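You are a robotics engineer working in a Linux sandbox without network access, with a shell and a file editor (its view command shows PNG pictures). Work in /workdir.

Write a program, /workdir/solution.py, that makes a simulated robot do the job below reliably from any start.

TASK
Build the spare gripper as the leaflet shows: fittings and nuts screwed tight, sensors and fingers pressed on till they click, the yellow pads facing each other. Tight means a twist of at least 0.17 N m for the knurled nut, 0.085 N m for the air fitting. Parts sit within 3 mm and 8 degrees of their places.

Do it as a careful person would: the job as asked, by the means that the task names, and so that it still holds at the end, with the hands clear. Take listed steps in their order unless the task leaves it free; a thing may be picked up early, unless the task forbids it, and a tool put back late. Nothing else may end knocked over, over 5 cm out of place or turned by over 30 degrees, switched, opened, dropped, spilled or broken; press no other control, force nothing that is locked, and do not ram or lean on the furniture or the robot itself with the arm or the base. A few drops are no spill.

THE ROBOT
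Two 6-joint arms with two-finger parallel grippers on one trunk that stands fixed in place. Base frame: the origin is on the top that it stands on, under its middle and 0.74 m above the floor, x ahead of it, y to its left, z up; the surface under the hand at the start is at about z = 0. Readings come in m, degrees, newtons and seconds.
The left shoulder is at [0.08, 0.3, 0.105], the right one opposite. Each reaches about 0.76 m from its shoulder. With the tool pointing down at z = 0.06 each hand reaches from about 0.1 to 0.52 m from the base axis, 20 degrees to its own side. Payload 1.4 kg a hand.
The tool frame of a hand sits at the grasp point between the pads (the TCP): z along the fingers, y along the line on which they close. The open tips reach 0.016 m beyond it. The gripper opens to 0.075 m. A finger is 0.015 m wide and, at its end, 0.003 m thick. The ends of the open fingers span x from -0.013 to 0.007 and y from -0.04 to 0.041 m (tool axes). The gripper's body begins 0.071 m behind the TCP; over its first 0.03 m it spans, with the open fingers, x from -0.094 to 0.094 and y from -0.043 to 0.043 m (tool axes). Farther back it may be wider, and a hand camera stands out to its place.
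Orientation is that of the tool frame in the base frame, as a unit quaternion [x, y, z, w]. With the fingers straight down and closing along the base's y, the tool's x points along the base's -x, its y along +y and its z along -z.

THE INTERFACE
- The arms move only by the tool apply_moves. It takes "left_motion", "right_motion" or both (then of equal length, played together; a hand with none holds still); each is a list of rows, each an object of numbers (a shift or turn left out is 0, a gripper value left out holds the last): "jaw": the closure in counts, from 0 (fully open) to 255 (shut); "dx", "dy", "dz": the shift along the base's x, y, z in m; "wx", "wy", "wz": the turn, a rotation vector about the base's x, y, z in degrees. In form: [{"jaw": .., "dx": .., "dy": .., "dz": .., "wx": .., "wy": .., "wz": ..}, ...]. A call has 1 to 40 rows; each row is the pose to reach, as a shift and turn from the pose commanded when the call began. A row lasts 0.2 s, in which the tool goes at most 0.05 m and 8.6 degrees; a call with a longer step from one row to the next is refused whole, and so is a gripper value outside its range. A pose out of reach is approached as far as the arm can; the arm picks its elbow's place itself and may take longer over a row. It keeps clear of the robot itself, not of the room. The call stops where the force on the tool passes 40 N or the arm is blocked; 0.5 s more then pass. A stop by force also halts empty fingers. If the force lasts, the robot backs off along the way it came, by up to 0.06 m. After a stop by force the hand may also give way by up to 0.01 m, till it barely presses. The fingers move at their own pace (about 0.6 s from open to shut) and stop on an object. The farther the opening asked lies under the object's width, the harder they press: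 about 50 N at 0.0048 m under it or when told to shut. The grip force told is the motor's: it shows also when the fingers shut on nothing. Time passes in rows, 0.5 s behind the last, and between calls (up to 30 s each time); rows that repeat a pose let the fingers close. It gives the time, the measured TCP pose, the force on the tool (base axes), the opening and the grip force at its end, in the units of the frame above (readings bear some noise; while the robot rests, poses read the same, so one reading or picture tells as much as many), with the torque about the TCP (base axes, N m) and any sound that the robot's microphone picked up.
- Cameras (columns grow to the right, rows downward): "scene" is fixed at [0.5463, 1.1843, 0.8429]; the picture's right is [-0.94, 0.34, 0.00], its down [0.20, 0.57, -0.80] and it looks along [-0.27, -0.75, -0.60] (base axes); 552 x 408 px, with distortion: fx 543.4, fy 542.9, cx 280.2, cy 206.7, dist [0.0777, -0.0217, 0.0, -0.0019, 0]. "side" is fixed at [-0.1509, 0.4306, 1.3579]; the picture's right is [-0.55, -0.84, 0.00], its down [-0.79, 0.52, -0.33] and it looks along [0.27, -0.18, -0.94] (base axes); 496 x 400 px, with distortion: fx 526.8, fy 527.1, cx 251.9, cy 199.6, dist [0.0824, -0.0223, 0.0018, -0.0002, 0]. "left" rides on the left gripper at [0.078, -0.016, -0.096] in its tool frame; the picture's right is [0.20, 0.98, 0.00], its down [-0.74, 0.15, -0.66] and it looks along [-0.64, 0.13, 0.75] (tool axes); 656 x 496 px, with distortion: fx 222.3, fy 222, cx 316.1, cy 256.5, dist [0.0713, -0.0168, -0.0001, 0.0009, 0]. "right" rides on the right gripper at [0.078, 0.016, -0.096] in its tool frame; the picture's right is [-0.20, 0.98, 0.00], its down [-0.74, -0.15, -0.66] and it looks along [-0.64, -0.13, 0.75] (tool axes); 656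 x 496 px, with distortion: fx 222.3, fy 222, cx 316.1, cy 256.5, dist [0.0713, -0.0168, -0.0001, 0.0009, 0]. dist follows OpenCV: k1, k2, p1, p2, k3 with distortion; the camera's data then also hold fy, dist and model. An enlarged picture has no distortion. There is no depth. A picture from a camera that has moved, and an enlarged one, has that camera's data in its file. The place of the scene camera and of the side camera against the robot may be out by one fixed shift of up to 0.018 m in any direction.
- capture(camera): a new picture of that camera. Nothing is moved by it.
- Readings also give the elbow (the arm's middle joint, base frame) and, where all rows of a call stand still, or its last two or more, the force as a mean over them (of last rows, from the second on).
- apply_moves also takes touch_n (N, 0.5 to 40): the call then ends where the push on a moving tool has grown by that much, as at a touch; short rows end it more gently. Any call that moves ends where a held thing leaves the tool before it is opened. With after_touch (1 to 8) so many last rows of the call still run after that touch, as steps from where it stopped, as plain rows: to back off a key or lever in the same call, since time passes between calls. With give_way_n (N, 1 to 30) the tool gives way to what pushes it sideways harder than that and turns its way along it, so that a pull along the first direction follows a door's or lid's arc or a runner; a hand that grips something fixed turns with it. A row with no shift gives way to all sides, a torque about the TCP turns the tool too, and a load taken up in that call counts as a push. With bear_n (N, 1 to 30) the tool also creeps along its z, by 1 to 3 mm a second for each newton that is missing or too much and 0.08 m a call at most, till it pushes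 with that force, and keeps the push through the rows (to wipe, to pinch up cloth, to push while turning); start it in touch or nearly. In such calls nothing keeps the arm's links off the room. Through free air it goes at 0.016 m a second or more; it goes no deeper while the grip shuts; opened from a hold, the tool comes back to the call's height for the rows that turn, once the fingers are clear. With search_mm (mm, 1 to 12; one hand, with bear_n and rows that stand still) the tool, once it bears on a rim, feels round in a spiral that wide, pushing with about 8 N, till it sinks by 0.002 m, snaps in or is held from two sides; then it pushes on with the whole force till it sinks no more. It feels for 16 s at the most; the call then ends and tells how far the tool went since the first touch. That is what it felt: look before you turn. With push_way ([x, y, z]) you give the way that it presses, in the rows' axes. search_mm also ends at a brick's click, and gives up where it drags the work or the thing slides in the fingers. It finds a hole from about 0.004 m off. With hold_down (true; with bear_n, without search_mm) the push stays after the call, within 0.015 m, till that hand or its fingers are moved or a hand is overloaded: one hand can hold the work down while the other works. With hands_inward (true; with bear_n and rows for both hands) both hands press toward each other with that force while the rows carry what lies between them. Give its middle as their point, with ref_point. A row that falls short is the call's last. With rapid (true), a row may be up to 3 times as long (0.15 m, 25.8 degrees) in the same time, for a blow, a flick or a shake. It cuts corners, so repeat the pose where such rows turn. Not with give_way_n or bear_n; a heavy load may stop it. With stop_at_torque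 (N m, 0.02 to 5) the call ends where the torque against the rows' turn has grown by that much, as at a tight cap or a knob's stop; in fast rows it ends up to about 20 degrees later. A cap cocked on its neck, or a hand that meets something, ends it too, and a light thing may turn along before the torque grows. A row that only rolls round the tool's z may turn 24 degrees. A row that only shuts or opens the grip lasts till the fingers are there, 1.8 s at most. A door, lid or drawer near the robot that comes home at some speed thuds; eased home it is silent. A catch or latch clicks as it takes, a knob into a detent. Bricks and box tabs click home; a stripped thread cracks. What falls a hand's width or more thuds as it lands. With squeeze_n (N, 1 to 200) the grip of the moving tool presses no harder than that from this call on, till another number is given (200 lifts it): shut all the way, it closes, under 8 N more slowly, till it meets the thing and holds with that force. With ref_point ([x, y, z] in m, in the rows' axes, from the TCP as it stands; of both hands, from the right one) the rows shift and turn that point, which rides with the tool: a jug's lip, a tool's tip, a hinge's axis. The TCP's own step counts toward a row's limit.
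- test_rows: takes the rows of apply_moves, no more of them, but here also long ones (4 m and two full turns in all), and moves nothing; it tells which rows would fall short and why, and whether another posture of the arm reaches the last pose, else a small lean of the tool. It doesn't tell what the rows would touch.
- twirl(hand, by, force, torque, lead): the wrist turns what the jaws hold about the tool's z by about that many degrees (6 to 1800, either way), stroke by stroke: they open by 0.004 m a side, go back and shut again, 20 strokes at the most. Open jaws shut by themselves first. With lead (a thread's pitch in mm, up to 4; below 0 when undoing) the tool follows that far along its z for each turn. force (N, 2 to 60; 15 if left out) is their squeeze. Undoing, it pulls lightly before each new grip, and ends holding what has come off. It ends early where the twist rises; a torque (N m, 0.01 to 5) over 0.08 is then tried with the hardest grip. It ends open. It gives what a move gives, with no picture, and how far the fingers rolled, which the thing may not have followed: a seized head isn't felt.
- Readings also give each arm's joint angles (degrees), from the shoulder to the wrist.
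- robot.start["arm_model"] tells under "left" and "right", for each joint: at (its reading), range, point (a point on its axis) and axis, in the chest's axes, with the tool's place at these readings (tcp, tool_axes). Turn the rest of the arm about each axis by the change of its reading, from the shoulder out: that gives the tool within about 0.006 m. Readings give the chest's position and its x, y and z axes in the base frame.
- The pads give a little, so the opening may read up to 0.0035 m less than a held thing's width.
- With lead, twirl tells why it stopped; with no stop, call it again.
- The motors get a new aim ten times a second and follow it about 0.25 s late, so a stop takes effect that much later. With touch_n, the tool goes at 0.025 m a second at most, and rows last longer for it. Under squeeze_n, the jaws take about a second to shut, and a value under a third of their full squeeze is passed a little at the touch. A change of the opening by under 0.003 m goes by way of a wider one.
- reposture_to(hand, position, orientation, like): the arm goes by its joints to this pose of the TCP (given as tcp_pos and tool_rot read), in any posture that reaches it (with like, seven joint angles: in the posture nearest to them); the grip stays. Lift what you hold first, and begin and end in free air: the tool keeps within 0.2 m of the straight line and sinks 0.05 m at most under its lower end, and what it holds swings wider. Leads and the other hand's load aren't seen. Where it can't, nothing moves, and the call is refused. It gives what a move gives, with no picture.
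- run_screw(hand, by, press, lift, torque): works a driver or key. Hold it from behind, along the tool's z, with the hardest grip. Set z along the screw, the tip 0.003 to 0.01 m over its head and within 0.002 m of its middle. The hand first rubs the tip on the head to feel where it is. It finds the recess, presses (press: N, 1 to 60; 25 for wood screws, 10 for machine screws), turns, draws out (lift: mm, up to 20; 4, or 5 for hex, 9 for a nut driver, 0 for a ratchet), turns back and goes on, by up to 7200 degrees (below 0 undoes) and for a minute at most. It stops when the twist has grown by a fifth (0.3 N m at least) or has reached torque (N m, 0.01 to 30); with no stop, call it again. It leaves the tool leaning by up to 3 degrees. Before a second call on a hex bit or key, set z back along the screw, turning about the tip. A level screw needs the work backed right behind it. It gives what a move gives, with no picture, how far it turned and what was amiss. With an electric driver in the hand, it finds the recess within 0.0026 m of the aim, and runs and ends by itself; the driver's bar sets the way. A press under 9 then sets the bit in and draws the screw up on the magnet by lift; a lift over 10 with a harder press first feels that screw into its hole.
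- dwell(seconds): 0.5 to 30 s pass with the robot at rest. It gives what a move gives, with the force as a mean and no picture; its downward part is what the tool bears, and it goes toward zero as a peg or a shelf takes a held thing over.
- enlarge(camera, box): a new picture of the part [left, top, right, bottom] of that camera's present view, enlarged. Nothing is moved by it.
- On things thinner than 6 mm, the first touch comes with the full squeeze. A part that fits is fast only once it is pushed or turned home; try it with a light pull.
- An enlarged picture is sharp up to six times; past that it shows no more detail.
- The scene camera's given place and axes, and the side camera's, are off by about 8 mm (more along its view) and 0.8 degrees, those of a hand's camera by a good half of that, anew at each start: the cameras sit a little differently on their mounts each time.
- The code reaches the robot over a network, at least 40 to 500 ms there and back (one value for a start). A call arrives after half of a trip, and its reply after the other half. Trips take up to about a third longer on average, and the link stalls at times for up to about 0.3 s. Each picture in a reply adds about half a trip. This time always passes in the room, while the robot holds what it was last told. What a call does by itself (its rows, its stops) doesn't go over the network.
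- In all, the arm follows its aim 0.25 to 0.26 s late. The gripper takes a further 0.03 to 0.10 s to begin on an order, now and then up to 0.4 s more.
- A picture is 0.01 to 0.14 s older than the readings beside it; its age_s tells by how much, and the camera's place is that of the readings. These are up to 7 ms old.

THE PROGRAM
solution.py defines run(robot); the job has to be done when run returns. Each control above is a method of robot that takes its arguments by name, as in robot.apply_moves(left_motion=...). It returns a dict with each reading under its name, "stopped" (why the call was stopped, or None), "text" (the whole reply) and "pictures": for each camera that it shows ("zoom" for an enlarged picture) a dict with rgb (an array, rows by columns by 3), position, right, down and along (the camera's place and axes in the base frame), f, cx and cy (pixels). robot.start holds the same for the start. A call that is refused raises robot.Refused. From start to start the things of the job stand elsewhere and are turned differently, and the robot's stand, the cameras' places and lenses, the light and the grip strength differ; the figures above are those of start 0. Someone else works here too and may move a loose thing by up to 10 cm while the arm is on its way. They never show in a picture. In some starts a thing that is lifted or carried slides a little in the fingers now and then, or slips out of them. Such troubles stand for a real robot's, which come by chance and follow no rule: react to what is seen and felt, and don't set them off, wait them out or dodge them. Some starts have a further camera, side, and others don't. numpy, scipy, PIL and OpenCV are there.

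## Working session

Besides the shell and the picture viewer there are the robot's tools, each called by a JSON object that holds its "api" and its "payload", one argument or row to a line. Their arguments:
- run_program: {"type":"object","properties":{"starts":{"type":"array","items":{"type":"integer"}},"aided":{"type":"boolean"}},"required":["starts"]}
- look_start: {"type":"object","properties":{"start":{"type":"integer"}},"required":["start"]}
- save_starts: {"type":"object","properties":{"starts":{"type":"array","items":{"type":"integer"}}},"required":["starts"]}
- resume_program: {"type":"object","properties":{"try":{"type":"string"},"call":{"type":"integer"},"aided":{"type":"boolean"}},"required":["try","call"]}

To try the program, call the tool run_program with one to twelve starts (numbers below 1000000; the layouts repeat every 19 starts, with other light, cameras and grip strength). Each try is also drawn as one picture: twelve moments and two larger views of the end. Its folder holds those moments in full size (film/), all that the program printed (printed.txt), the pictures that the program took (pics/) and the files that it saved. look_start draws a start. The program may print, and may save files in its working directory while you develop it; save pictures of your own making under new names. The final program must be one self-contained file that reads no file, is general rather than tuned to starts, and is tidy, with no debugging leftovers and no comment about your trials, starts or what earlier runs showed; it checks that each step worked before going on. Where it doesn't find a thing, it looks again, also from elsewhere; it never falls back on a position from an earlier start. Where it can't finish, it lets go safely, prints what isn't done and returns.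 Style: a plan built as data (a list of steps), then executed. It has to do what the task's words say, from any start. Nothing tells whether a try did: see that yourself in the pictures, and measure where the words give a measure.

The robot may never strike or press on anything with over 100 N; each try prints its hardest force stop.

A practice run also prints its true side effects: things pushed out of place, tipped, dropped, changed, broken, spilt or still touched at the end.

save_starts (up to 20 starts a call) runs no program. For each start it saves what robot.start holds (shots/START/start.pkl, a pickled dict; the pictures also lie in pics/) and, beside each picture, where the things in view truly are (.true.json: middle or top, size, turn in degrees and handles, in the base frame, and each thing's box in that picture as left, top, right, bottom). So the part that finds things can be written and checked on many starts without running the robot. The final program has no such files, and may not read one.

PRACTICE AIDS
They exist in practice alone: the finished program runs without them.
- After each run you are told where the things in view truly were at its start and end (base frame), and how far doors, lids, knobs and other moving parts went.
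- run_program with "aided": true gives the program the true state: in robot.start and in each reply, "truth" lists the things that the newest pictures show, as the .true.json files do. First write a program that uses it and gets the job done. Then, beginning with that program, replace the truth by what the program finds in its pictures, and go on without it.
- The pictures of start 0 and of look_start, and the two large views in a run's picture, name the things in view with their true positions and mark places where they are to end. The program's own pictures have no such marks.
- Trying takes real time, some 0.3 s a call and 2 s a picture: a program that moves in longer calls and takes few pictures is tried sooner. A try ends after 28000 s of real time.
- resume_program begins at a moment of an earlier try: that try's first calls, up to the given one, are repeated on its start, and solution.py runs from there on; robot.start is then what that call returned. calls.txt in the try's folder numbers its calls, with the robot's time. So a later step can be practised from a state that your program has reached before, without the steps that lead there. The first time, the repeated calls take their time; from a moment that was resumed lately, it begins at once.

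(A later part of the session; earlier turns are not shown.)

```bash
cd /workdir && cat plan.py work.py
```

```text
from route import *

# site: the part's pose in the housing. entry: how far above that it first meets the assembly.
# thread: how it is screwed in, or None. click: whether it is pressed on till it clicks.
Step = namedtuple("Step", "name kind site entry thread click", defaults=(None, False))
Thread = namedtuple("Thread", "length pitch twist")
FITTING, NUT = Thread(4.0, 1.337, 0.085), Thread(7.0, 1.25, 0.17)
HALF_TURN = flat(0, 0, 0, 180)
PLAN = [
    Step("first air fitting", "fitting", flat(25, -53.9, -8), 8.2, FITTING),
    Step("second air fitting", "fitting", flat(-25, -53.9, -8), 8.2, FITTING),
    Step("pinion", "pinion", flat(0, 0, -12), 19),
    Step("first toothed jaw", "rack", flat(-10, -17.2, -12), 12),
    Step("second toothed jaw", "rack", HALF_TURN @ flat(-10, -17.2, -12), 12),
    Step("first dowel pin", "dowel", flat(71.15, -18, -12), 12),
    Step("second dowel pin", "dowel", flat(-71.15, 18, -12), 12),
    Step("cover", "cover", flat(0, 0, 0), 24),
    Step("first knurled nut", "nut", flat(71.2, 14.1, 8), 13.4, NUT),
    Step("second knurled nut", "nut", flat(-71.2, -14.1, 8), 13.4, NUT),
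    Step("first sensor", "sensor", flat(25, 52.2, -18), 18.1, click=True),
    Step("second sensor", "sensor", flat(-25, 52.2, -18), 18.1, click=True),
    Step("first finger", "finger", flat(-34.8, -7.9, 9.5), 14.5, click=True),
    Step("second finger", "finger", HALF_TURN @ flat(-34.8, -7.9, 9.5), 14.5, click=True),
]
from plan import *

RESTING = (4, 4, 1.5, 0.5, 0.5, 10)  # how far a resting part's pose may be off, in mm and degrees


class Hold:
    """A part in a hand, with its pose in the tool's frame."""

    def __init__(self, hand, part, at):
        """Shuts the fingers on a part that is at a pose."""
        self.hand, self.part, self.grip = hand, part, GRIPS[part.kind.name]
        self.grasp = inv(hand.tool) @ at
        self.grasp[1, 3] -= carry(self.grasp, self.grip.point)[1]
        up = hand.tool[2, :3]
        self.prior, self.doubt = self.grasp, np.diag([0.3, 0.3, 0.3, 0.8, 1.0, 1.5]) ** 2
        self.doubt[:3, :3] += 2.0 ** 2 * np.outer(np.cross(Y, up), np.cross(Y, up)) + 0.5 ** 2 * np.outer(up, up)
        opening = hand.width
        hand.grip(0)
        if abs(hand.width + 1 - self.grip.width) > 4.5:
            state(hand, "missed")
            hand.grip(opening)
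            raise Trouble(f"the fingers have missed the {part.kind.name}")
        hand.hold = self

    @property
    def at(self):
        return self.hand.tool @ self.grasp

    @property
    def balls(self):
        points = np.r_[self.part.shape.corners()[::2], self.part.shape.points[::12]]
        return np.c_[carry(self.grasp, points), np.zeros(len(points))]

    def tool_for(self, at):
        return at @ inv(self.grasp)

    def look(self):
        self.measure(self.hand.look(carry(self.at, self.part.kind.middle), 2.2 * self.part.kind.reach), 6)

    def measure(self, view, span=3):
        """Finds the part between the fingers; what the pick told about it counts unless the part has slid since."""
        kind = self.part.kind
        sighting = seek(view, kind.shape, view.tool @ self.grasp, (2, 2, 2, 3, 3, 8), span, by="match")
        note("held", view, kind.shape, sighting.at, sighting.match)
        seen, axes = inv(view.tool) @ sighting.at, np.kron(np.eye(2), view.tool[:3, :3].T)
        ray = seen[:3, 3] - self.hand.mount()[:3, 3]
        noise = 9 * axes @ sighting.noise @ axes.T + np.diag([0.1, 0.1, 0.1, 0.3, 0.3, 0.3]) ** 2
        noise[:3, :3] += np.outer(ray, ray) * (0.2 / kind.reach) ** 2
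        news = gap(seen @ kind.spin(seen, self.prior), self.prior)
        surprise = news @ np.linalg.solve(self.doubt + noise, news)
        if sighting.match > 0.35:
            slid = np.diag([4, 0.3, 4, 1, 8, 2]) ** 2
            doubt = self.doubt + slid * (surprise > 30)
            self.grasp = nudge(self.prior, doubt @ np.linalg.solve(doubt + noise, news))
        say("held", round(sighting.match, 2), "news", news, "surprise", round(surprise, 1), "taken", gap(self.grasp, self.prior))


class Builder:
    """Carries out the steps of the plan."""

    def __init__(self, robot):
        self.room = Room(robot)
        self.finder = Finder(self.room)
        self.part = None  # the present step's part, once it is in the housing
        self.height = 0.0  # how far that part still stands above its site
        self.before = None  # the assembly without that part

    def see(self, hand, part, span, spins=(0,), least=0.42):
        """Looks at a resting part from close by and corrects its pose."""
        view = hand.look(part.middle, 1.6 * part.kind.reach + 3 * span)
        sighting = seek(view, part.shape, part.at, RESTING, span, neighbours(part.kind, part.at, self.room.parts), spins)
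        note("see", view, part.shape, sighting.at, sighting.match)
        say("see", part.kind.name, gap(sighting.at, part.at), round(sighting.match, 2), round(sighting.worth, 2))
        if sighting.worth < least:
            raise Lost(part)
        part.put(pose(part.at[:3, 3], sighting.at[:3, :3]), part.stance, (5, 5, 20))
        part.learn(sighting, np.inf)

    def see_housing(self, hand, guess, site, size, span, stir=1.5):
        """The housing's pose as this hand's camera sees it now, and the view; stir is how far it may have been pushed."""
        housing = self.room.housing
        view = hand.look(carry(guess, 0.7 * site[:3, 3] * (1, 1, 0)), size)
        screens = [(hand.hold.part.shape, hand.hold.at, 1.5)] if hand.hold else []
        sighting = seek(view, housing.shape, guess, (3, 3, 3, 1, 1, 3), span, screens, by="match")
        if sighting.match < 0.45:
            sighting = seek(view, housing.shape, guess, (3, 3, 3, 1, 1, 3), 14, screens, (0, -6, 6, -12, 12), "match")
        note("housing", view, housing.shape, sighting.at, sighting.match)
        say("housing", gap(sighting.at, guess), round(sighting.match, 2))
        if sighting.match < 0.35:
            raise Lost(housing)
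        self.room.calibration.loosen(housing.slot, stir)
        housing.learn(sighting, np.inf)
        return view.pose @ sighting.relative, view

    def pick(self, part, step):
        """Takes up a part; gives the hold and the route that it was taken for."""
        room, grip = self.room, GRIPS[part.kind.name]
        spins = {60: (-20, 0, 20), 360: (0, -25, 25, 180)}.get(part.kind.period, (0,)) if part.stance.upright else (0,)
        route = plan_route(room, part, step)
        for _ in range(4):
            hand, grasp = route.hand, part.at @ route.grasp
            if np.isinf(route.cost):
                raise Lost(part)
            room.park(room.other(hand))
            room.travel(hand, hand.lifted(grasp, 45), grip.opening)
            self.see(hand, part, 14, spins)
            route = plan_route(room, part, step)
            if route.hand is hand and np.abs(gap(part.at @ route.grasp, grasp)).max() < 16 and route.cost < np.inf:
                break
        else:
            raise Lost(part)
        say("route", hand.side, round(route.cost, 1), "lean", round(np.degrees(np.arccos(-route.grasp[2, 2]))), route.stance and route.goal[:3, 3])
        hand.line(hand.lifted(part.at @ route.grasp, 28))
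        hand.settle(hand.lifted(part.at @ route.grasp, 28), 2.0, 2)
        hand.line(part.at @ route.grasp, pace=12)
        self.see(hand, part, 5, least=0.3)
        error = hand.settle(part.at @ route.grasp, 1.2)
        say("at grasp", error, true_gap(part))
        hold = Hold(hand, part, part.at)
        state(hand, "gripped")
        room.parts.remove(part)
        hand.shift(Z * 10, pace=8)
        hand.line(hand.lifted(hand.tool, 22))
        hold.look()
        return hold, route

    def set_down(self, hold, goal, stance):
        hand, part = hold.hand, hold.part
        self.room.travel(hand, hand.lifted(hold.tool_for(goal), 25))
        hold.look()
        hand.line(pose(Z * 5) @ hold.tool_for(goal))
        hand.settle(pose(Z * 4) @ hold.tool_for(goal), 2.0, 2, tilt=1.0)
        hand.shift(-Z * 9, pace=3, rest=1)
        say("set down", gap(hold.at, goal))
        part.put(hold.at @ part.kind.spin(hold.at, goal), stance, (3, 3, 10))
        self.room.parts.append(part)
        self.let_go(hand, hold.grip.opening)

    def put_aside(self, hold):
        """Sets a held part down on the nearest free spot."""
        hand = hold.hand
        options = [(at @ hold.part.kind.spin(at, hold.at), stance) for at, stance in free_rests(self.room, hold.part)]
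        tools = np.array([hold.tool_for(at) for at, _ in options])
        hand.hold = None
        clear, height = self.room.clearance(hand, tools, hold.grip.opening)
        hand.hold = hold
        costs = (np.linalg.norm(tools[:, :3, 3] - hand.tool[:3, 3], axis=1) + 20 * (12 - np.nan_to_num(clear)).clip(0)
                 + 1000 * (hand.margin(tools) < 1) + 1000 * (height < 0))
        self.set_down(hold, *options[costs.argmin()])

    def let_go(self, hand, opening):
        hand.line(hand.tool)
        hand.grip(opening)
        hand.shift(Z * 12, pace=8)
        hand.line(hand.lifted(hand.tool, 30))

    def align(self, hold, housing, site, size=110, span=3):
        """Sees the held part and the housing in one picture; gives the housing's pose."""
        housing, view = self.see_housing(hold.hand, housing, site, size, span)
        hold.measure(view)
        return housing

    def insert(self, hold, step, site):
        """Lowers a part into its site till it sits, or till its thread or catch begins; gives the housing's pose."""
        hand, room = hold.hand, self.room
        housing, rest = room.housing.at, step.thread.length if step.thread else 4.0 * step.click

        def above(height, aside=(0, 0)):
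            return hold.tool_for(housing @ pose((*aside, height)) @ site)

        room.travel(hand, hand.lifted(above(step.entry), 22))
        housing = self.align(hold, room.housing.at, site, 170, 12)
        hand.line(hand.lifted(above(step.entry), 9))
        level, point, hand.heard = step.entry, hold.grasp[:3, 3], ""
        tilt = 0.5 if hold.part.kind.reach < 30 else 0.8 if hold.part.kind.reach < 60 else 1.3
        for attempt in range(12):
            hand.line(above(level + 3), pace=5)
            hand.settle(above(level + 3), 1.0, 3, point, tilt)
            housing = self.align(hold, housing, site, 110 + 70 * (tilt > 1))
            aside = 0.35 * attempt ** 0.5 * np.array([np.cos(2.4 * attempt), np.sin(2.4 * attempt)]) * (attempt > 1)
            error = hand.settle(hand.dipped(above(level, aside), -2), 0.6, 6, point, tilt)
            hand.dip(9 - error[2])
            landed = gap(inv(housing) @ hold.at, site)
            if rest + 1.5 < landed[2] < level - 2:
                hand.line(above(rest - 5), pace=3, rest=1)
            offset = gap(inv(housing) @ hold.at, site)
            say("try", attempt, "settled", error, "landed", landed, "end", offset, "f", hand.force, hand.heard)
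            if offset[2] < rest + 1.8 or "snap" in hand.heard:
                self.seat(hold.part, step, rest)
                return housing
            level = offset[2]
        raise Trouble(f"the {step.name} doesn't go in")

    def seat(self, part, step, height):
        """Takes a part into the assembly's shape."""
        housing = self.room.housing
        self.part, self.height, self.before = part, height, housing.kind
        shape = Shape().join(housing.shape, pose()).join(part.shape, step.site, edges=part.kind.period != 60)
        housing.kind = Kind("housing", 1, shape, "grey", 360, [TOP])

    def regrip(self, step):
        """Takes hold again of the part in the housing; gives the hold and the housing's pose."""
        room, grip = self.room, GRIPS[step.kind]
        costs = site_costs(room, step)
        side, lean, yaw = np.unravel_index(costs.argmin(), costs.shape)
        hand, site = room.hands[side], pose(Z * self.height) @ step.site
        grasp = grip.tools[lean, yaw]
        room.park(room.other(hand))
        room.travel(hand, hand.lifted(room.housing.at @ site @ grasp, 45), grip.width + 9)
        housing = room.housing.at
        for rise in (28, 0):
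            housing, _ = self.see_housing(hand, housing, site, 150, 10)
            hand.line(hand.lifted(housing @ site @ grasp, rise), pace=10)
            hand.settle(hand.lifted(housing @ site @ grasp, rise), 1.0, 3)
        return Hold(hand, self.part, housing @ site), housing

    def press(self, hold, step, housing):
        hand = hold.hand
        for force in (8, 12, 16, 22):
            if "snap" in hand.heard:
                break
            hand.play([hand.aim] * 8, bear_n=force, push_way=[0, 0, -1])
            say("press", force, gap(inv(housing) @ hold.at, step.site), hand.force, hand.heard)
        if "snap" not in hand.heard:
            raise Trouble(f"the {step.name} didn't click")
        self.height = 0.0
        return housing

    def screw(self, hold, step, housing):
        """Turns a part in, stroke by stroke, till the twist has risen."""
        hand, thread = hold.hand, step.thread
        opening, turned = hold.grip.width + 9, 0

        def on_axis(turn_by=0):
            """Where the part is by the housing's pose, turned as the hand is and by so much more."""
            return housing @ pose(Z * self.height) @ step.site @ flat(0, 0, 0, yaw_of(inv(housing) @ hold.at) + turn_by)

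        for stroke in range(40):
            if stroke:
                hand.grip(opening)
                housing, _ = self.see_housing(hand, housing, step.site, 150, 5, 3.0)
                back = self.stroke_room(hand, hold.tool_for(on_axis()), opening, on_axis()[:3, 3])[0]
                at = on_axis(back // 60 * 60 if hold.part.kind.period and back > 60 else back)
                self.spin(hand, hold.tool_for(on_axis()), at[:3, 3], yaw_of(inv(hold.at) @ at) % 360, 15)
                housing, _ = self.see_housing(hand, housing, step.site, 150, 5, 0.2)
                at[:3, 3] = on_axis()[:3, 3]
                hand.settle(hold.tool_for(at), 0.8, 3)
                say("regrip", gap(hold.at, at))
                Hold(hand, hold.part, at)
            forth = self.stroke_room(hand, hold.tool_for(on_axis()), opening, on_axis()[:3, 3])[1]
            start = hand.tool
            self.spin(hand, start, hold.at[:3, 3], -forth, 12, 1.5 + forth / 360 * thread.pitch, stop_at_torque=thread.twist * 1.4)
            done = -angles(hand.tool @ inv(start))[2] % 360
            turned += done
            self.height = max(self.height - done / 360 * thread.pitch, 0)
            say("stroke", stroke, forth, round(turned), round(self.height, 1), gap(inv(housing) @ hold.at, step.site), hand.force, hand.torque, hand.stopped, hand.heard, truth_of(step))
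            if hand.stopped:
                self.height = 0.0
                return housing
        raise Trouble(f"the {step.name} didn't get tight")

    def stroke_room(self, hand, tool, opening, centre):
        """How far the empty hand can turn from a pose about an upright axis: against the clock and with it."""
        tools = np.array([flat(*centre, angle) @ pose(-centre) @ tool for angle in np.arange(-180, 181, 5)])
        hold, hand.hold = hand.hold, None
        free = (hand.margin(tools) > 1) & (self.room.clearance(hand, tools, opening)[0] > 1.0)
        hand.hold = hold
        return [5 * int(np.cumprod(way).sum()) for way in (free[37:], free[35::-1])]

    def spin(self, hand, start, centre, by, pace, sink=0.0, **options):
        count = int(abs(by) / pace + 0.999) or 1
        trim = gap(hand.aim, hand.read) * (1, 1, 0, 1, 1, 0) * 0.5
        tools = [flat(*centre - Z * sink * share, by * share) @ pose(-centre) @ start for share in np.arange(1, count + 1) / count]
        hand.play([nudge(hand.reading(tool), trim) for tool in tools + tools[-1:]], rapid=True, **options)
        self.room.calibration.loosen(hand.share[:6], 0.08)

    def check(self, hand, step, housing):
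        """Sees whether the part sits in its site."""
        housing, view = self.see_housing(hand, housing, step.site, 150 + 50 * (step.kind in ("cover", "finger")), 8, 3.0)
        kind, site = self.part.kind, housing @ step.site
        sighting = seek(view, kind.shape, site, (2, 2, 3, 2, 2, 6), 3, [(self.before.shape, housing, -0.6)],
                        (-20, 0, 20) if kind.period == 60 else (0,), "match")
        note("check", view, kind.shape, sighting.at, sighting.match)
        say("CHECK", step.kind, gap(inv(housing) @ sighting.at @ kind.spin(sighting.at, site), step.site), round(sighting.match, 2), round(sighting.worth, 2), truth_of(step))

    def mount(self, step):
        """Brings a part to its site, by way of the table where one carry can't do it, and fastens it there."""
        room = self.room
        self.finder.require("housing", *([] if self.part or any(hand.hold for hand in room.hands) else [step.kind]))
        for hand in room.hands:
            if hand.hold:
                self.put_aside(hand.hold)
        if self.part:
            hold, housing = self.regrip(step)
        else:
            part = min(room.all(step.kind), key=lambda part: plan_route(room, part, step).cost - 100 * min(part.worth, 0.58))
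            for _ in range(5):
                hold, route = self.pick(part, step)
                if route.stance is None:
                    break
                self.set_down(hold, route.goal, route.stance)
            else:
                raise Trouble(f"the {step.name} can't be brought to the housing")
            housing = self.insert(hold, step, route.goal)
        if step.thread:
            housing = self.screw(hold, step, housing)
        if step.click:
            housing = self.press(hold, step, housing)
        self.let_go(hold.hand, hold.grip.width + 9)
        self.check(hold.hand, step, housing)

    def back_off(self):
        """Takes the hands up and away from whatever they were working on."""
        for hand in self.room.hands:
            if hand.hold and self.part:
                self.let_go(hand, hand.hold.grip.width + 9)
            elif hand.tool[2, 3] < 130:
                hand.line(hand.lifted(hand.tool, 35), pace=12)

    def carry_out(self, step):
        """Does one step, starting over from where things are after any trouble."""
        self.part = None
        for attempt in range(10):
            try:
                if attempt:
                    self.back_off()
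                return self.mount(step)
            except Hopeless:
                raise
            except Trouble as trouble:
                print(f"{step.name}: {trouble}")
                say("TROUBLE", trouble, traceback.format_exc()[-500:].replace("\n", " "))
                if isinstance(trouble, (Lost, Dropped)) and trouble.part is not self.part:
                    self.finder.forget(trouble.part, trouble.place)
        raise Hopeless(f"the {step.name} went wrong too often")
```

```bash
cd /workdir && cat hand.py room.py
```

```text
from kinds import *
from arm import *

OPEN = 75.0
WIDE = (108, 0, 548, 333)  # the part of a hand camera's picture that overlooks the table
CAMERA = {side: pose((78, -16 * k, -96.2), squared(np.array(
    [[0.203 * k, -0.7386, -0.6428], [0.9792, 0.1536 * k, 0.1324 * k], [0.001 * k, -0.6563, 0.7545]])))
    for side, k in (("left", 1), ("right", -1))}


class Trouble(Exception):
    """A step that didn't work."""


class Hopeless(Trouble):
    """Trouble against which no further try helps."""


class Blocked(Trouble):
    """An arm has no clear way."""


class Lost(Trouble):
    """A part isn't where it was."""

    def __init__(self, part):
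        super().__init__(f"the {part.kind.name} isn't where it was")
        self.part, self.place = part, part.middle


class Dropped(Trouble):
    """A part has left the fingers."""

    def __init__(self, part, place):
        super().__init__(f"the {part.kind.name} has left the fingers")
        self.part, self.place = part, place


class Hand:
    """One arm with its gripper and camera. Poses are true ones (mm) unless they are called read."""

    def __init__(self, robot, side, calibration):
        self.robot, self.side, self.calibration = robot, side, calibration
        self.sign = 1 if side == "left" else -1
        self.share = np.arange(Calibration.ARM) + (0 if side == "left" else Calibration.ARM)
        self.heard, self.hold = "", None
        self.take(robot.start)
        self.chain = Chain(robot.start["arm_model"][side], np.array(robot.start["chest position"]), self.read)
        self.home = self.chain.slopes(upright(self.chain.foot + (339, 0, 112), 0))[:3, 3:]
        self.lens, self.seat = View(robot.start["pictures"][side]), CAMERA[side]
        self.aim, self.table = self.read, None

    def take(self, reply):
        value = lambda name: np.array(reply[f"{self.side}_{name}"], float)
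        self.read = pose(value("tcp_pos") * 1000, Rotation.from_quat(value("tool_rot")).as_matrix())
        self.force, self.torque = value("wrist_force"), value("torque")
        self.width, self.squeeze = float(value("grip_width")) * 1000, float(value("gripper_force"))
        self.stopped, self.reply = reply["stopped"], reply
        self.listen(reply)

    def listen(self, reply):
        self.heard += "".join(line for line in reply["text"].splitlines() if line.startswith("heard"))

    @property
    def load(self):
        """Points of the held part, as balls in the tool's frame."""
        return self.hold.balls if self.hold else np.zeros((0, 4))

    def stand(self, errors):
        foot = pose(self.chain.foot)
        return nudge(foot, errors[6:12] - np.r_[self.home @ errors[3:6], 0, 0, 0]) @ inv(foot)

    def corrector(self, read):
        """A function that gives the true tool pose for a state of the calibration."""
        slopes = self.chain.slopes(read)

        def true_tool(state):
            errors = state[self.share]
            return self.stand(errors) @ nudge(read, slopes @ errors[:6]) @ pose(Z * errors[18])
        return true_tool

    def margin(self, tools):
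        errors = self.calibration.state[self.share]
        return self.chain.margin(inv(self.stand(errors)) @ tools @ pose(-Z * errors[18]), errors[:6])

    def lifted(self, tool, by):
        """The pose so much higher, leaning outwards as far as the arm needs to get there."""
        across = self.chain.posture(tool)[2][1]
        tools = np.array([nudge(tool, np.r_[Z * by, -lean * across]) for lean in range(0, 46, 3)])
        return tools[np.argmax(np.minimum(self.margin(tools), 2))]

    def true(self, read):
        return self.corrector(read)(self.calibration.state)

    def reading(self, goal):
        """The read pose at which the tool truly is at goal."""
        read = goal
        for _ in range(3):
            read = nudge(read, gap(goal, self.true(read)))
        return read

    @property
    def tool(self):
        return self.true(self.read)

    def mount(self, state=None):
        return nudge(self.seat, (self.calibration.state if state is None else state)[self.share][12:18])

    def play(self, reads, opening=None, **options):
        """One call through these read poses."""
        rows = []
        for read in reads:
            step = gap(read, self.aim)
            rows.append(dict(zip(("dx", "dy", "dz", "wx", "wy", "wz"), map(float, np.r_[step[:3] / 1000, step[3:]]))))
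            if opening is not None:
                rows[-1]["jaw"] = int(round(255 * (1 - np.clip(opening / OPEN, 0, 1))))
        self.take(self.robot.apply_moves(**{f"{self.side}_motion": rows}, **options))
        self.aim = self.read if self.stopped or "bear_n" in options else reads[-1]
        if opening:
            self.hold = None
        if self.hold and self.width < self.hold.grip.width - 6.5:
            part, self.hold = self.hold.part, None
            raise Dropped(part, self.tool[:3, 3])

    def shift(self, step, pace=25.0, rest=0, **options):
        """Moves the commanded pose by a step (mm, degrees) along a straight line."""
        step = np.r_[step, np.zeros(6 - len(step))]
        count = int(max(np.linalg.norm(step[:3]) / pace, np.linalg.norm(step[3:]) / 8) + 0.999) or 1
        self.play([nudge(self.aim, step * min(i + 1, count) / count) for i in range(count + rest)], **options)

    def line(self, goal, **options):
        self.shift(gap(self.reading(goal), self.aim), **options)

    def settle(self, goal, within=0.6, tries=5, point=np.zeros(3), tilt=0.5):
        """Corrects the command till a point of the tool has got to where goal puts it, in spite of the friction."""
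        for left in range(tries, -1, -1):
            error = gap(goal @ pose(point), self.tool @ pose(point))
            if not left or np.linalg.norm(error * (1, 1, 0.4, tilt, tilt, tilt)) < within:
                return error
            self.shift(0.8 * gap(goal, self.tool))

    def dipped(self, tool, depth):
        """A pose lowered by the shoulder alone."""
        way = self.chain.slopes(tool)[:, 1]
        return nudge(tool, way * depth / -way[2])

    def dip(self, depth, pace=3.0, **options):
        """Lowers the tool by the shoulder alone: the other joints stick, so it keeps to its line."""
        count = int(abs(depth) / pace + 0.999)
        self.play([self.dipped(self.aim, depth * min(i + 1, count) / count) for i in range(count + 1)], **options)

    def swing(self, stations, **options):
        """Goes through read poses along the arm's natural way."""
        lag = gap(self.read, self.aim)
        self.aim = nudge(self.aim, lag * (1.0 if np.abs(lag * (1, 1, 1, 3, 3, 3)).max() > 8 else 0.2))
        reads = [self.aim]
        for station in stations:
            reads += self.chain.sweep(reads[-1], station) + [station]
        for first in range(1, len(reads), 40):
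            self.play(reads[first:first + 40], **options)
            if self.stopped:
                raise Trouble(f"the {self.side} arm was stopped on its way: {self.stopped}")

    def grip(self, opening, **options):
        self.play([self.aim], opening=opening, **options)

    def look(self, point=None, size=None, box=WIDE):
        """An enlarged picture, of size mm around a point if one is given, with the camera's true pose."""
        if point is not None:
            self.lens.pose = self.tool @ self.mount()
            half = np.clip(size / 2 * self.lens.scale(np.asarray(point)), 41.5, 247) * np.array([1.31, 1])
            middle = np.clip(self.lens.project(point), half, self.lens.rgb.shape[1::-1] - half)
            box = np.r_[middle - half, middle + half]
        reply = self.robot.enlarge(camera=self.side, box=[int(v) for v in box])
        self.listen(reply)
        view = View(reply["pictures"]["zoom"])
        view.corrector = self.corrector(view.pose @ inv(self.seat))
        view.hand, view.width = self, self.width
        return self.place(view)

    def place(self, view):
        """Gives a view the camera's pose as it is known now."""
        view.tool = view.corrector(self.calibration.state)
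        view.pose = view.tool @ self.mount()
        view.screens = [(claw_shape(round(view.width)), view.tool, 0.6)]
        return view

    def find_camera(self):
        """Learns where the camera sits from the fingers that it sees."""
        for opening in (OPEN, 20.0):
            self.grip(opening)
            view = self.look(carry(self.tool, (0, 0, -8)), 45 + opening * 0.55)
            view.pose, claws = self.mount(), claw_shape(opening)
            starts = [pose(view.pose[:3, :3] @ (a, b, 0)) for a in range(-12, 13, 3) for b in range(-12, 13, 3)]
            blur = view.scale(np.zeros(3)) * 1.5
            starts.sort(key=lambda at: -Edges(view, claws, at, 2 * blur, blur=2.0).support(at, blur).mean())
            at, match, certainty = max((fit(view, claws, at, (8, 8, 8, 0.3, 0.3, 0.3), 3) for at in starts[:5]),
                                       key=lambda result: result[1])
            note("claws", view, claws, at, match)
            if match > 0.5:
                noise = np.linalg.inv(certainty) * 4 + np.diag([0.25, 0.25, 0.25, 0.3, 0.3, 0.3]) ** 2
                self.calibration.update(lambda state: gap(view.pose @ inv(self.mount(state)), at), noise, self.share)
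        self.grip(OPEN)
from hand import *

MAST = mast_shape()


@lru_cache
def gripper_balls(sign, opening):
    """Balls (x, y, z, radius) that fill a gripper with its camera, in the tool's frame."""
    balls = [(88, -16 * sign, -108, 24), (50, -8 * sign, -118, 20), (-44, 0, -128, 40)]
    balls += [(x, y, -82, 22) for x in (-70, -42, -14) for y in (-30, 0, 30)]
    for k in (1, -1):
        balls += [(x, k * (opening / 2 + 12), -64, 12) for x in np.linspace(-76, -5, 6)]
        for z in (14, 10, 5, 0, -6, -13, -21, -30, -42):
            radius, back = np.interp(z, (-52, -13.5, 15.5), (11.8, 3.7, 1.5)), np.interp(z, (-52, 0, 15.5), (-62, -15, -4))
            count = int((6.5 - back) / (2 * radius + 2)) + 1
            balls += [(x, k * (opening / 2 + radius), z, radius) for x in np.linspace(back + radius, 6.5 - radius, count)]
    return np.array(balls, float)


def placed(tools, balls):
    centres = balls[:, :3] @ tools[:, :3, :3].transpose(0, 2, 1) + tools[:, None, :3, 3]
    return np.concatenate([centres, 0 * centres[..., :1] + balls[:, 3:]], -1)


def arm_balls(hand, tools):
    """For each tool pose, the balls of the foot and upper arm, and those of the forearm and wrist."""
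    _, points, axes = hand.chain.posture(tools)

    def row(a, b, count, radius):
        return np.stack([np.c_[a + (b - a) * share, np.full(len(a), radius)] for share in np.linspace(0, 1, count)], 1)
    foot, shoulder, elbow, knuckle, wrist, _ = points.transpose(1, 0, 2)
    return (np.hstack([row(foot + 20 * Z, shoulder, 3, 50), row(shoulder, elbow, 7, 33)]),
            np.hstack([row(elbow, knuckle, 7, 33), row(wrist, wrist + 55 * axes[:, 4], 2, 40)]))


def between(these, those):
    """The least gap between two sets of balls."""
    apart = np.linalg.norm(these[..., :, None, :3] - those[..., None, :, :3], axis=-1)
    return (apart - these[..., :, None, 3] - those[..., None, :, 3]).min((-2, -1))


class Clutter:
    """How high the unknown things stand: all room is taken but that through which bare table was seen.

    What isn't a wall is taken to slope back from its foot, as the leaflet does.
    """
    CELL, CORNER, SIZE = 5.0, np.array([-150, -750]), (180, 300)
    LEVELS = (0, 15, 30, 45, 65, 90, 120, 150, 180, 220, 260, 300, 600)

    def __init__(self):
        self.cells = np.dstack([*(np.indices(self.SIZE) * self.CELL + self.CORNER[:, None, None]), np.zeros(self.SIZE)])
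        self.heights, self.spaces = np.full(self.SIZE, 600.0), None

    def carve(self, views, parts):
        """Frees the room that these views show to be empty but for the known parts."""
        strange, masked = np.zeros((2, *self.SIZE), bool)
        for view in views:
            known = grown(sum(silhouette(view, part.shape, part.at) for part in parts), 9)
            other = cv2.blur(view.paints.share("bare"), (5, 5)) < 0.5
            bare = view.paints.free & ~grown(other, 4)
            marks = np.dstack([bare, view.paints.free & other & ~known, known]).astype(np.float32)
            for level in self.LEVELS[:-3]:
                points = self.cells + Z * level
                seen = sample(marks, view.project(points), cv2.BORDER_CONSTANT) > 0.5
                seen &= ((points - view.pose[:3, 3]) @ view.pose[:3, 2:3] > 40) & (level < view.pose[2, 3] - 30)
                self.heights[seen[..., 0] & (self.heights > level)] = level
                if not level:
                    strange, masked = strange | seen[..., 1], masked | seen[..., 2]
        self.heights[masked & ~strange] = 0
        for part in parts:
            self.heights[self.under(part)] = 0
        if self.spaces is None:
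            self.heights[~strange & (self.cells[..., 0] < 430) & (np.abs(self.cells[..., 1]) < 430)] = 0
        heights = cv2.morphologyEx(self.heights, cv2.MORPH_OPEN, np.ones((2, 2)))
        wall = cv2.erode(np.uint8(heights > 300), np.ones((self.SIZE[0] * 2 // 3, 1)), borderValue=0).any(0)
        heights[self.cells[..., 0] < 110] = 0
        slope = 1.73 * self.CELL * cv2.distanceTransform(np.uint8(heights > 0), cv2.DIST_L2, 5)
        heights = np.where(wall, 600, np.minimum(heights, 20 + slope))
        self.spaces = [(cv2.distanceTransform(np.uint8(heights <= level), cv2.DIST_L2, 5) - 0.5) * self.CELL
                       for level in self.LEVELS[:-1]]

    def under(self, part):
        outline = cv2.convexHull(carry(part.at, part.shape.corners())[:, :2].astype(np.float32))
        corners = self.cell(outline[:, 0])[:, ::-1].astype(np.int32)
        return grown(cv2.fillConvexPoly(np.zeros(self.SIZE, np.uint8), corners, 1), 2)

    def cell(self, points):
        return np.clip(((points[..., :2] - self.CORNER) / self.CELL).round().astype(int), 0, np.subtract(self.SIZE, 1))

    def distance(self, points):
        rows, columns = np.moveaxis(self.cell(points), -1, 0)
        return np.min([np.hypot(space[rows, columns].clip(0), (points[..., 2] - top).clip(0))
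                       for space, top in zip(self.spaces, self.LEVELS[1:])], 0)


class Room:
    """What stands on the table, and the arms' ways among it."""

    def __init__(self, robot):
        self.calibration = Calibration()
        self.hands = [Hand(robot, side, self.calibration) for side in ("left", "right")]
        self.parts, self.clutter = [], Clutter()

    def all(self, name):
        return [part for part in self.parts if part.kind.name == name]

    @property
    def housing(self):
        return self.all("housing")[0]

    def other(self, hand):
        return self.hands[self.hands[0] is hand]

    def distance(self, points, skip=None):
        """How far points are from all things but one part; beyond 80 mm it isn't exact."""
        result, near = self.clutter.distance(points), np.linalg.norm(points[..., :2], axis=-1) < 130
        result[near] = np.minimum(result[near], MAST.distance(points[near]))
        for part in self.parts:
            near = np.linalg.norm(points - part.middle, axis=-1) < part.kind.reach + 80
            if part is not skip and near.any():
                result[near] = np.minimum(result[near], part.shape.distance(carry(inv(part.at), points[near])))
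        return result

    def clearance(self, hand, tools, opening, skip=None):
        """For each tool pose, the gap between the arm with its load and all things, and its height over the table."""
        gripper, (base, forearm) = gripper_balls(hand.sign, round(opening)), arm_balls(hand, tools)
        body = placed(tools, gripper[:12])
        balls = np.hstack([placed(tools, np.r_[gripper, hand.load]), forearm])
        other = self.other(hand)
        rest = np.hstack([*arm_balls(other, other.tool[None]), placed(other.tool[None], gripper_balls(other.sign, OPEN)[:18])])
        gaps = [(self.distance(balls[..., :3], skip) - balls[..., 3]).min(1),
                between(np.hstack([body, forearm]), rest) - 10, between(balls[:, :len(gripper):2], base)]
        return np.min(gaps, 0), (balls[..., 2] - balls[..., 3]).min(1)

    def travel(self, hand, goal, opening=None):
        """Takes the tool to a pose by a way that keeps clear of everything; a long way leads over the loose parts."""
        ways, far = [], np.linalg.norm(gap(goal, hand.tool)[:2]) > 70
        for height, radius in [(h, r) for h in (0, 60, 85, 100, 120, 145, 170, 200)[2 * far:] for r in (600, 330)]:
            stations = [self.via(hand, end, height, radius) for end in (hand.tool, goal)] + [goal]
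            tools = np.array(sum((hand.chain.sweep(a, b, 0.4) for a, b in zip([hand.tool] + stations, stations)), [hand.tool]))
            clear = np.minimum(*self.clearance(hand, tools, max(hand.width, opening or 0)))
            away = [clear[end] - 2 + 0.3 * np.linalg.norm(tools[:, :3, 3] - tools[end, :3, 3], axis=1) for end in (0, -1)]
            spare = (clear - np.minimum(np.minimum(*away), 16)).min() - 50 * (hand.margin(tools[1:]).min() < -2)
            ways.append((spare, stations))
            if spare >= 0:
                break
        spare, stations = max(ways, key=lambda way: way[0])
        say("travel", hand.side, len(ways), round(spare, 1), goal[:3, 3])
        if spare < -14:
            raise Blocked(f"there is no clear way for the {hand.side} arm")
        self.calibration.loosen(hand.share[:6], 0.08)
        fresh = [b for a, b in zip([hand.tool] + stations, stations) if np.abs(gap(a, b)).max() > 0.1]
        hand.swing([hand.reading(station) for station in fresh or [goal]], opening=opening)

    @staticmethod
    def via(hand, tool, height, radius):
        polar = hand.chain.polar(tool)
        polar[1] = min(polar[1], radius)
        return hand.lifted(hand.chain.tool(polar), max(height - tool[2, 3], 0))

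    def park(self, hand):
        goal = upright((225, 320 * hand.sign, 165), 5 * hand.sign, 5)
        if np.abs(gap(goal, hand.tool)).max() > 30:
            self.travel(hand, goal)
```

```bash
cd /workdir && cat find.py route.py debug.py
```

```text
from room import *

TABLE = (-40, 640, -640, 640)
# Tool poses from which the left hand overlooks its side (x, y, z, yaw, lean); the right hand mirrors them.
SURVEY = [(360, 290, 235, 0, 20), (340, 130, 235, -25, 20), (180, 130, 185, -100, 13), (215, 170, 175, -40, 7),
          (350, 300, 190, 65, 22), (225, 330, 130, 100, 15), (235, 300, 165, 0, 5)]
GROUPS = [("housing", "cover", "holder"), ("nut", "pinion", "fitting"), ("sensor", "finger"), ("rack", "dowel")]


class Finder:
    """Finds the parts in the hand cameras' pictures."""

    def __init__(self, room):
        self.room, self.missing = room, [kind for kind in KINDS.values() for _ in range(kind.count)]
        self.misses, self.clues, self.random = [], [], np.random.default_rng(0)

    def survey(self):
        """The first look at the table."""
        views = []
        for hand in self.room.hands:
            for index, (x, y, z, yaw, lean) in enumerate(SURVEY):
                hand.swing([upright((x, y * hand.sign, z), yaw * hand.sign, lean)], opening=OPEN)
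                if not index:
                    hand.find_camera()
                views.append(hand.look())
            hand.table = table_colour(views[-len(SURVEY):])
        self.calibrate(views)
        self.take_stock(views, TABLE)
        self.missing = [kind for kind in self.missing if kind.name != "holder"]

    def calibrate(self, views):
        """Learns the arms' errors from the parts of striking colour, which even a single view shows well."""
        marks = {}
        for names in (("cover",), ("sensor",), ("nut", "pinion"), ("fitting",)):
            found = [c for view in views for kind in map(KINDS.get, names)
                     for c in spot(kind, kind.stances[:1], [view.hand.place(view)], TABLE, marks, 3, 3.0) if c.worth > 0.55]
            for candidate in sorted(found, key=lambda c: -c.worth):
                sighting = candidate.sightings[0]
                view = sighting.view.hand.place(sighting.view)
                at = view.pose @ sighting.relative
                apart = {part: np.linalg.norm(part.at[:2, 3] - at[:2, 3]) for part in marks}
                alike = sorted((part for part in marks if part.kind is candidate.kind), key=apart.get)
                known = next((part for part in alike if view not in marks[part] and part.learn(sighting, 20)), None)
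                if known:
                    marks[known].append(view)
                elif len(alike) < candidate.kind.count and candidate.worth > 0.6 and min(apart.values(), default=99) > 25:
                    part = Part(candidate.kind, self.room.calibration)
                    part.put(at, candidate.stance)
                    part.learn(sighting)
                    marks[part] = [view]

    def take_stock(self, views, area, dropped=None):
        """Adds the missing parts that the views show: first those that clearly stand upright, then the others."""
        for least, fallen in ((0.58, False), (0.48, True)):
            for names in GROUPS:
                for view in views:
                    view.hand.place(view)
                found = [c for kind in set(self.missing) if kind.name in names
                         for c in spot(kind, kind.stances if fallen or kind is dropped else kind.stances[:1], views, area,
                                       self.room.parts, self.missing.count(kind) + (12 if kind.name == "dowel" else 3))]
                for candidate in found:
                    candidate.worth -= 0.07 * (candidate.stance is not candidate.kind.stances[0] and candidate.kind is not dropped)
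                    candidate.worth -= 0.1 * sum(name == candidate.kind.name and np.linalg.norm(place - candidate.middle) < 15
                                                 for name, place in self.misses)
                for candidate in sorted(found, key=lambda c: -c.worth):
                    if candidate.worth > least and candidate.kind in self.missing and not any(map(candidate.clashes, self.room.parts)):
                        self.add(candidate)
        self.room.clutter.carve([view.hand.place(view) for view in views], self.room.parts)

    def add(self, candidate):
        room = self.room
        part = Part(candidate.kind, room.calibration, candidate.worth)
        part.put(candidate.at, candidate.stance, (6, 6, 10))
        for sighting in candidate.sightings:
            if sighting.worth > 0.5 and sighting.seen > 0.7:
                part.learn(sighting, 20)
        room.parts.append(part)
        self.missing.remove(part.kind)
        say("found", part.kind.name, part.kind.stances.index(part.stance), part.middle, round(yaw_of(part.at)), round(part.worth, 2), true_gap(part))
        if part.stance is KINDS["cover"].stances[0] and not room.all(REST.name):
            rest = Part(REST, room.calibration)
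            rest.put(part.at, REST.stances[0], (0, 0, 0))
            room.parts.append(rest)

    def forget(self, part, place):
        """Counts a part as missing near a place; what was taken for it is clutter till the table is seen there."""
        self.missing.append(part.kind)
        self.clues.append((part.kind, place, part not in self.room.parts))
        if part in self.room.parts:
            self.room.parts.remove(part)
            self.room.clutter.heights[self.room.clutter.under(part)] = 30
            self.misses.append((part.kind.name, part.middle))

    def require(self, *names):
        """Makes sure that the lost parts are found again, and that a part of each of these kinds is known."""
        while self.clues:
            if self.clues[0][0] in self.missing:
                self.search(*self.clues[0])
            self.clues.pop(0)
        for name in names:
            if not self.room.all(name):
                self.search(next(kind for kind in self.missing if kind.name == name))

    def search(self, kind, near=None, dropped=False):
        """Looks for a missing part from new places: round a point if one is given, then all over the table."""
        rounds = [] if near is None else [(near[0] + np.array([-r, r]), near[1] + np.array([-r, r]), count)
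                                          for r, count in ((125, 4), (230, 7))]
        before = self.missing.count(kind)
        for xs, ys, count in rounds + [(TABLE[:2], TABLE[2:], 14)] * 3:
            area = (*np.clip(xs, *TABLE[:2]), *np.clip(ys, *TABLE[2:]))
            self.take_stock(self.overlook(area, count), area, kind if dropped else None)
            if self.missing.count(kind) < before:
                return
        raise Hopeless(f"the {kind.name} can't be found")

    def overlook(self, area, count):
        """Views that together show an area well, each part of it from several sides."""
        room, options, views = self.room, [], []
        cells = np.mgrid[area[0]:area[1]:20j, area[2]:area[3]:30j, 15:16].reshape(3, -1).T
        need = 1.0 * (room.clutter.distance(cells + 60 * Z) > 0) + 0.3
        for hand in room.hands:
            polars = self.random.uniform((-115, 110, 100, -28, 0, -70), (115, 380, 240, 0, 0, 70), (300, 6))
            tools = np.array([hand.chain.tool(polar) for polar in polars])
            tools = tools[hand.margin(tools) > 4]
            for tool in tools[np.minimum(*room.clearance(hand, tools, OPEN)) > 30]:
                hand.lens.pose = tool @ hand.mount()
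                pixels, depth = hand.lens.project(cells), np.linalg.norm(cells - hand.lens.pose[:3, 3], axis=1)
                shown = ((pixels > np.add(WIDE[:2], 25)) & (pixels < np.subtract(WIDE[2:], 25))).all(1)
                shown &= ~claw_shape(OPEN).hides(hand.mount()[:3, 3], carry(inv(tool), cells), 6)
                options.append((hand, tool, shown * np.minimum(280 / depth, 1) ** 2))
        chosen = []
        for _ in range(count):
            apart = lambda tool: min([np.linalg.norm(gap(tool, other)[:3]) for _, other in chosen] + [110])
            hand, tool, shown = max(options, key=lambda option: option[2] @ need * apart(option[1]))
            chosen.append((hand, tool))
            need = need * (1 - 0.7 * shown)
        for hand, tool in sorted(chosen, key=lambda choice: (choice[0].sign, choice[0].chain.polar(choice[1])[0])):
            room.park(room.other(hand))
            with suppress(Blocked):
                room.travel(hand, tool, None if hand.hold else OPEN)
                views.append(hand.look())
                note("over", views[-1])
        return views
from find import *

LEANS = np.array([0, 7, -7, 15, -15, 25, -25, 35, -35, 45, -45, 90, -90])
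RELAY = 25.0  # the cost of setting a part down on the way


class Grip:
    """How a kind of part is held: the point between the pads, its width there and the yaws that suit it."""

    def __init__(self, point, width, yaws=range(0, 360, 15), alike=True):
        self.point, self.width, self.alike, self.opening = point, width, alike, min(width + 16, OPEN)
        self.yaws = np.array(yaws)
        self.tools = np.array([[upright(point, yaw, lean) @ pose(-10 * Z) for yaw in yaws] for lean in LEANS])

    def merged(self, costs):
        """Costs by hand, lean and yaw, without the yaw where the part is alike at all of them."""
        return costs.min(-1, keepdims=True) if self.alike else costs


GRIPS = {"fitting": Grip((0, 0, 19), 18), "pinion": Grip((0, 0, 20), 13.8), "dowel": Grip((0, 0, 24), 10),
         "nut": Grip((0, 0, 14), 24), "sensor": Grip((0, 0, 28), 16), "cover": Grip((0, 0, 7), 56, (0, 180)),
         "rack": Grip((-26, 0, 30), 9, (0, 90, 180, 270), alike=False),
         "finger": Grip((0, 7.85, 30), 21.5, (0, 180), alike=False)}


def grasp_costs(room, kind, at, rise, opening, skip=None, leans=90):
    """By hand, lean and yaw: how awkward it is to hold a part at a pose and to lift it straight up by rise."""
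    tools = at @ GRIPS[kind.name].tools
    costs = np.full((2,) + tools.shape[:2], np.inf)
    for hand, cost in zip(room.hands, costs):
        margin = np.minimum(hand.margin(tools), hand.margin(pose(Z * rise) @ tools))
        slant = np.degrees(np.arccos(-tools[..., 2, 2].clip(-1, 1)))
        fair = (margin > 0.5) & (slant < 50) & (np.abs(LEANS)[:, None] <= leans) & (np.abs(tools[..., 2, 1]) < 0.3)
        if fair.any():
            clear, height = room.clearance(hand, tools[fair], opening, skip)
            cost[fair] = (0.25 * slant[fair] + 0.3 * (10 - margin[fair]).clip(0) + 0.06 * (14 - clear).clip(0) ** 2
                          + 0.01 * np.abs(hand.chain.posture(tools[fair])[0][:, 5]) + 20 * np.abs(tools[fair][:, 2, 1])
                          + np.where(clear < 0, 40, 0) + np.where((clear < -12) | (height < 0.5), np.inf, 0))
    return costs


def site_costs(room, step):
    """The same for a part on its way into the assembly; a screw wants room to be turned clockwise."""
    kind = KINDS[step.kind]
    costs = grasp_costs(room, kind, room.housing.at @ step.site, step.entry + 4, GRIPS[kind.name].width + 9,
                        leans=0 if step.thread else 25)
    if step.thread:
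        free = np.cumprod([np.roll(costs < 40, i, -1) for i in range(1, 9)], 0).sum(0)
        costs = costs + 1.5 * (8 - free) + np.where(free < 2, 30, 0)
    return costs


def free_rests(room, part):
    """Poses in which the part could be set down: open spots for either hand and for both, at several turns."""
    spots = np.mgrid[130:400:15, -360:361:15, 10:11].reshape(3, -1).T.astype(float)
    space = room.distance(spots, part) - part.kind.reach
    merit = np.minimum(space, 55) - 0.05 * np.abs(spots[:, 0] - 250) - 100 * (space < 6)
    chosen = []
    for lane in (-220, -60, 60, 220):
        best = np.argmax(merit - 0.12 * np.abs(spots[:, 1] - lane))
        chosen += [spots[best]] * int(space[best] > 6)
        merit[np.linalg.norm(spots - spots[best], axis=1) < 60] -= 30
    stances = [min((s for s in part.kind.stances if s.upright), key=lambda s: s.rest[2, 3])] + ([] if part.stance.upright else
                                        [s for s in part.kind.stances if abs(s.rest[2, 2]) < 0.5])
    return [(flat(x, y, 0, yaw) @ pose(-carry(stance.rest, part.kind.middle) * (1, 1, 0)) @ stance.rest, stance)
            for x, y, _ in chosen for stance in stances
            for yaw in range(0, part.kind.period or 360, 45) if not (yaw and stance.upright and part.kind.period < 90)]


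Route = namedtuple("Route", "cost hand grasp goal stance")


def plan_route(room, part, step):
    """The next carry that brings a part nearer to its site.

    It gives the hand, the tool's pose on the part, and the part's goal: on the table in a stance, else in the housing.
    """
    grip = GRIPS[part.kind.name]
    here = grasp_costs(room, part.kind, part.at, 10, grip.opening, part)
    for hand, cost in zip(room.hands, here):
        cost += 0.5 * np.minimum(np.linalg.norm((part.at @ grip.tools)[..., :3, :3] - hand.tool[:3, :3], axis=(-2, -1)), 1)
    if part.stance.upright and part.kind.period:
        here[..., grip.yaws % min(part.kind.period, 90) > 0] = np.inf
    ends = [(step.site, None, site_costs(room, step))]
    onward = np.array([0.0])
    if (grip.merged(here) + grip.merged(ends[0][2])).min() > RELAY:
        ends += [(at, stance, grasp_costs(room, part.kind, at, 10, grip.opening, part)) for at, stance in free_rests(room, part)]
        onward = np.r_[0, np.full(len(ends) - 1, np.inf)]
    costs = np.array([grip.merged(cost) for _, _, cost in ends])
    for _ in range(3):
        held = (costs + onward[:, None, None, None]).min(0)
        onward[1:] = RELAY + (costs[1:] + held).min((1, 2, 3))
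    totals = costs + onward[:, None, None, None] + grip.merged(here)
    end, side, lean, yaw = np.unravel_index(totals.argmin(), totals.shape)
    goal, stance, there = ends[end]
    first, last = (here[side, lean].argmin(), there[side, lean].argmin()) if grip.alike else (yaw, yaw)
    grasp = grip.tools[lean, first]
    return Route(totals.min(), room.hands[side], grasp, goal @ grip.tools[lean, last] @ inv(grasp), stance)
import pickle, sys, time, copy, os
np.set_printoptions(precision=2,suppress=True,linewidth=200)
class Counted:
    def __init__(s,robot): s.__dict__.update(robot=robot,n=0,start=robot.start,Refused=robot.Refused,t=0,truth=robot.start.get('truth'),truths=[robot.start.get('truth') or []])
    def __getattr__(s,name):
        f=getattr(s.robot,name)
        def call(**kw):
            try: r=f(**kw)
            finally: s.n+=1
            s.t=r.get('time_s',s.t)
            if r.get('truth'): s.truth=r['truth']; s.truths[1:]=[r['truth']]
            return r
        return call
SHAPES={k:v.shape for k,v in KINDS.items()}
ROBOT=None; NOTE=[0]
def say(*a): print(f'[{ROBOT.n} {ROBOT.t:.0f}s]',*a,file=open('log.txt','a'),flush=True)
def note(tag,view,shape=None,at=None,match=None,**kw):
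    if ROBOT is None: return
    NOTE[0]+=1; name=f'n{ROBOT.n:04d}_{tag}'
    kind=[k for k,v in SHAPES.items() if v is shape]
    d=dict(pose=view.pose,focal=view.focal,centre=view.centre,dist=view.dist,png=cv2.imencode('.jpg',view.rgb,[1,93])[1],kind=kind[0] if kind else None,sh=None if kind or shape is None else shape.__dict__,at=at,match=match,tool=getattr(view,'tool',None),width=getattr(view,'width',None),side=getattr(getattr(view,'hand',None),'side',None),**kw)
    pickle.dump(d,open(name+'.pkl','wb'))
def extra(reply):
    keys=('time_s','left_','right_','chest'); return ' | '.join(l for l in reply['text'].split('\n') if not l.startswith(keys) and 'joints allow' not in l)
def state(h,tag=''):
    say(tag,'p',h.tool[:3,3],'lag',gap(h.read,h.aim)[:3].round(1),'f',h.force,'tq',h.torque,f'w {h.width:.1f} g {h.squeeze:.0f}',extra(h.reply))
NAMES={'gripper housing':'housing','pinion':'pinion','gripper cover':'cover','toothed jaw':'rack','dowel pin':'dowel','gripper finger':'finger','knurled nut':'nut','air fitting':'fitting','jaw sensor':'sensor','pin holder':'holder'}
def true_things(truth=None):
    out={}
    for t in truth or ROBOT.truth:
        if t['name'] in NAMES:
            k=NAMES[t['name']]; at=flat(t['centre'][0]*1000,t['centre'][1]*1000,t['foot_top_z'][0]*1000,t['yaw'])
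            out.setdefault(k,[]).append(at@flat(0,2.5,TOP) if k=='housing' else at)
    return out
class Pk(pickle.Pickler):
    def persistent_id(s,o):
        if isinstance(o,Counted): return ('robot',)
        if isinstance(o,type) and globals().get(o.__name__) is o and o.__module__ in ('<run_path>','__main__'): return ('cls',o.__name__)
        if isinstance(o,Kind) and (KINDS.get(o.name) is o or o is REST): return ('kind',o.name)
        if isinstance(o,Stance): return next((('stance',k.name,i) for k in KINDS.values() for i,st in enumerate(k.stances) if st is o),None)
        if isinstance(o,Shape):
            for k,v in SHAPES.items():
                if v is o: return ('shape',k)
        if type(o).__name__=='function' and '<locals>' in o.__qualname__: return ('none',)
class Up(pickle.Unpickler):
    def persistent_load(s,p): return ROBOT if p[0]=='robot' else globals()[p[1]] if p[0]=='cls' else SHAPES[p[1]] if p[0]=='shape' else KINDS.get(p[1],REST) if p[0]=='kind' else KINDS[p[1]].stances[p[2]] if p[0]=='stance' else None
def checkpoint(obj,tag):
    Pk(open(f'ck_{tag}.pk','wb')).dump((ROBOT.n,obj)); say('CHECKPOINT',tag)
def restore(path):
    ROBOT.n,obj=Up(open('/workdir/runs/'+path,'rb')).load(); return obj
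def begin(robot):
    global ROBOT
    ROBOT=Counted(robot); return ROBOT

import traceback
def P_(t): return flat(t['centre'][0]*1000,t['centre'][1]*1000,t['foot_top_z'][0]*1000,t['yaw'])
def true_gap(part):
    T=[t for tr in ROBOT.truths[-1:]+ROBOT.truths[:1] for t in tr if NAMES.get(t['name'])==part.kind.name]
    if not T: return ''
    t=min(T,key=lambda t:np.linalg.norm(np.multiply(t['centre'],1000)-part.middle)); return f"true {(np.multiply(t['centre'],1000)-part.middle)[:2].round(1)} yaw {t['yaw']} tilt {t['tilt']}"
def truth_of(step):
    T=ROBOT.truth or []; H=[t for t in T if t['name']=='gripper housing']; M=[t for t in T if NAMES.get(t['name'])==step.kind]
    if not H or not M: return ''
    Hh=P_(H[0])@flat(0,2.5,TOP); t=min(M,key=lambda t:np.linalg.norm((inv(Hh)@P_(t))[:3,3]-step.site[:3,3])); r=inv(Hh)@P_(t)
    return f"TRUE {(r[:3,3]-step.site[:3,3]).round(1)} yaw {yaw_of(inv(step.site)@r):.0f} tilt {t['tilt']} H {H[0]['centre'][:2]} {H[0]['yaw']}"
```

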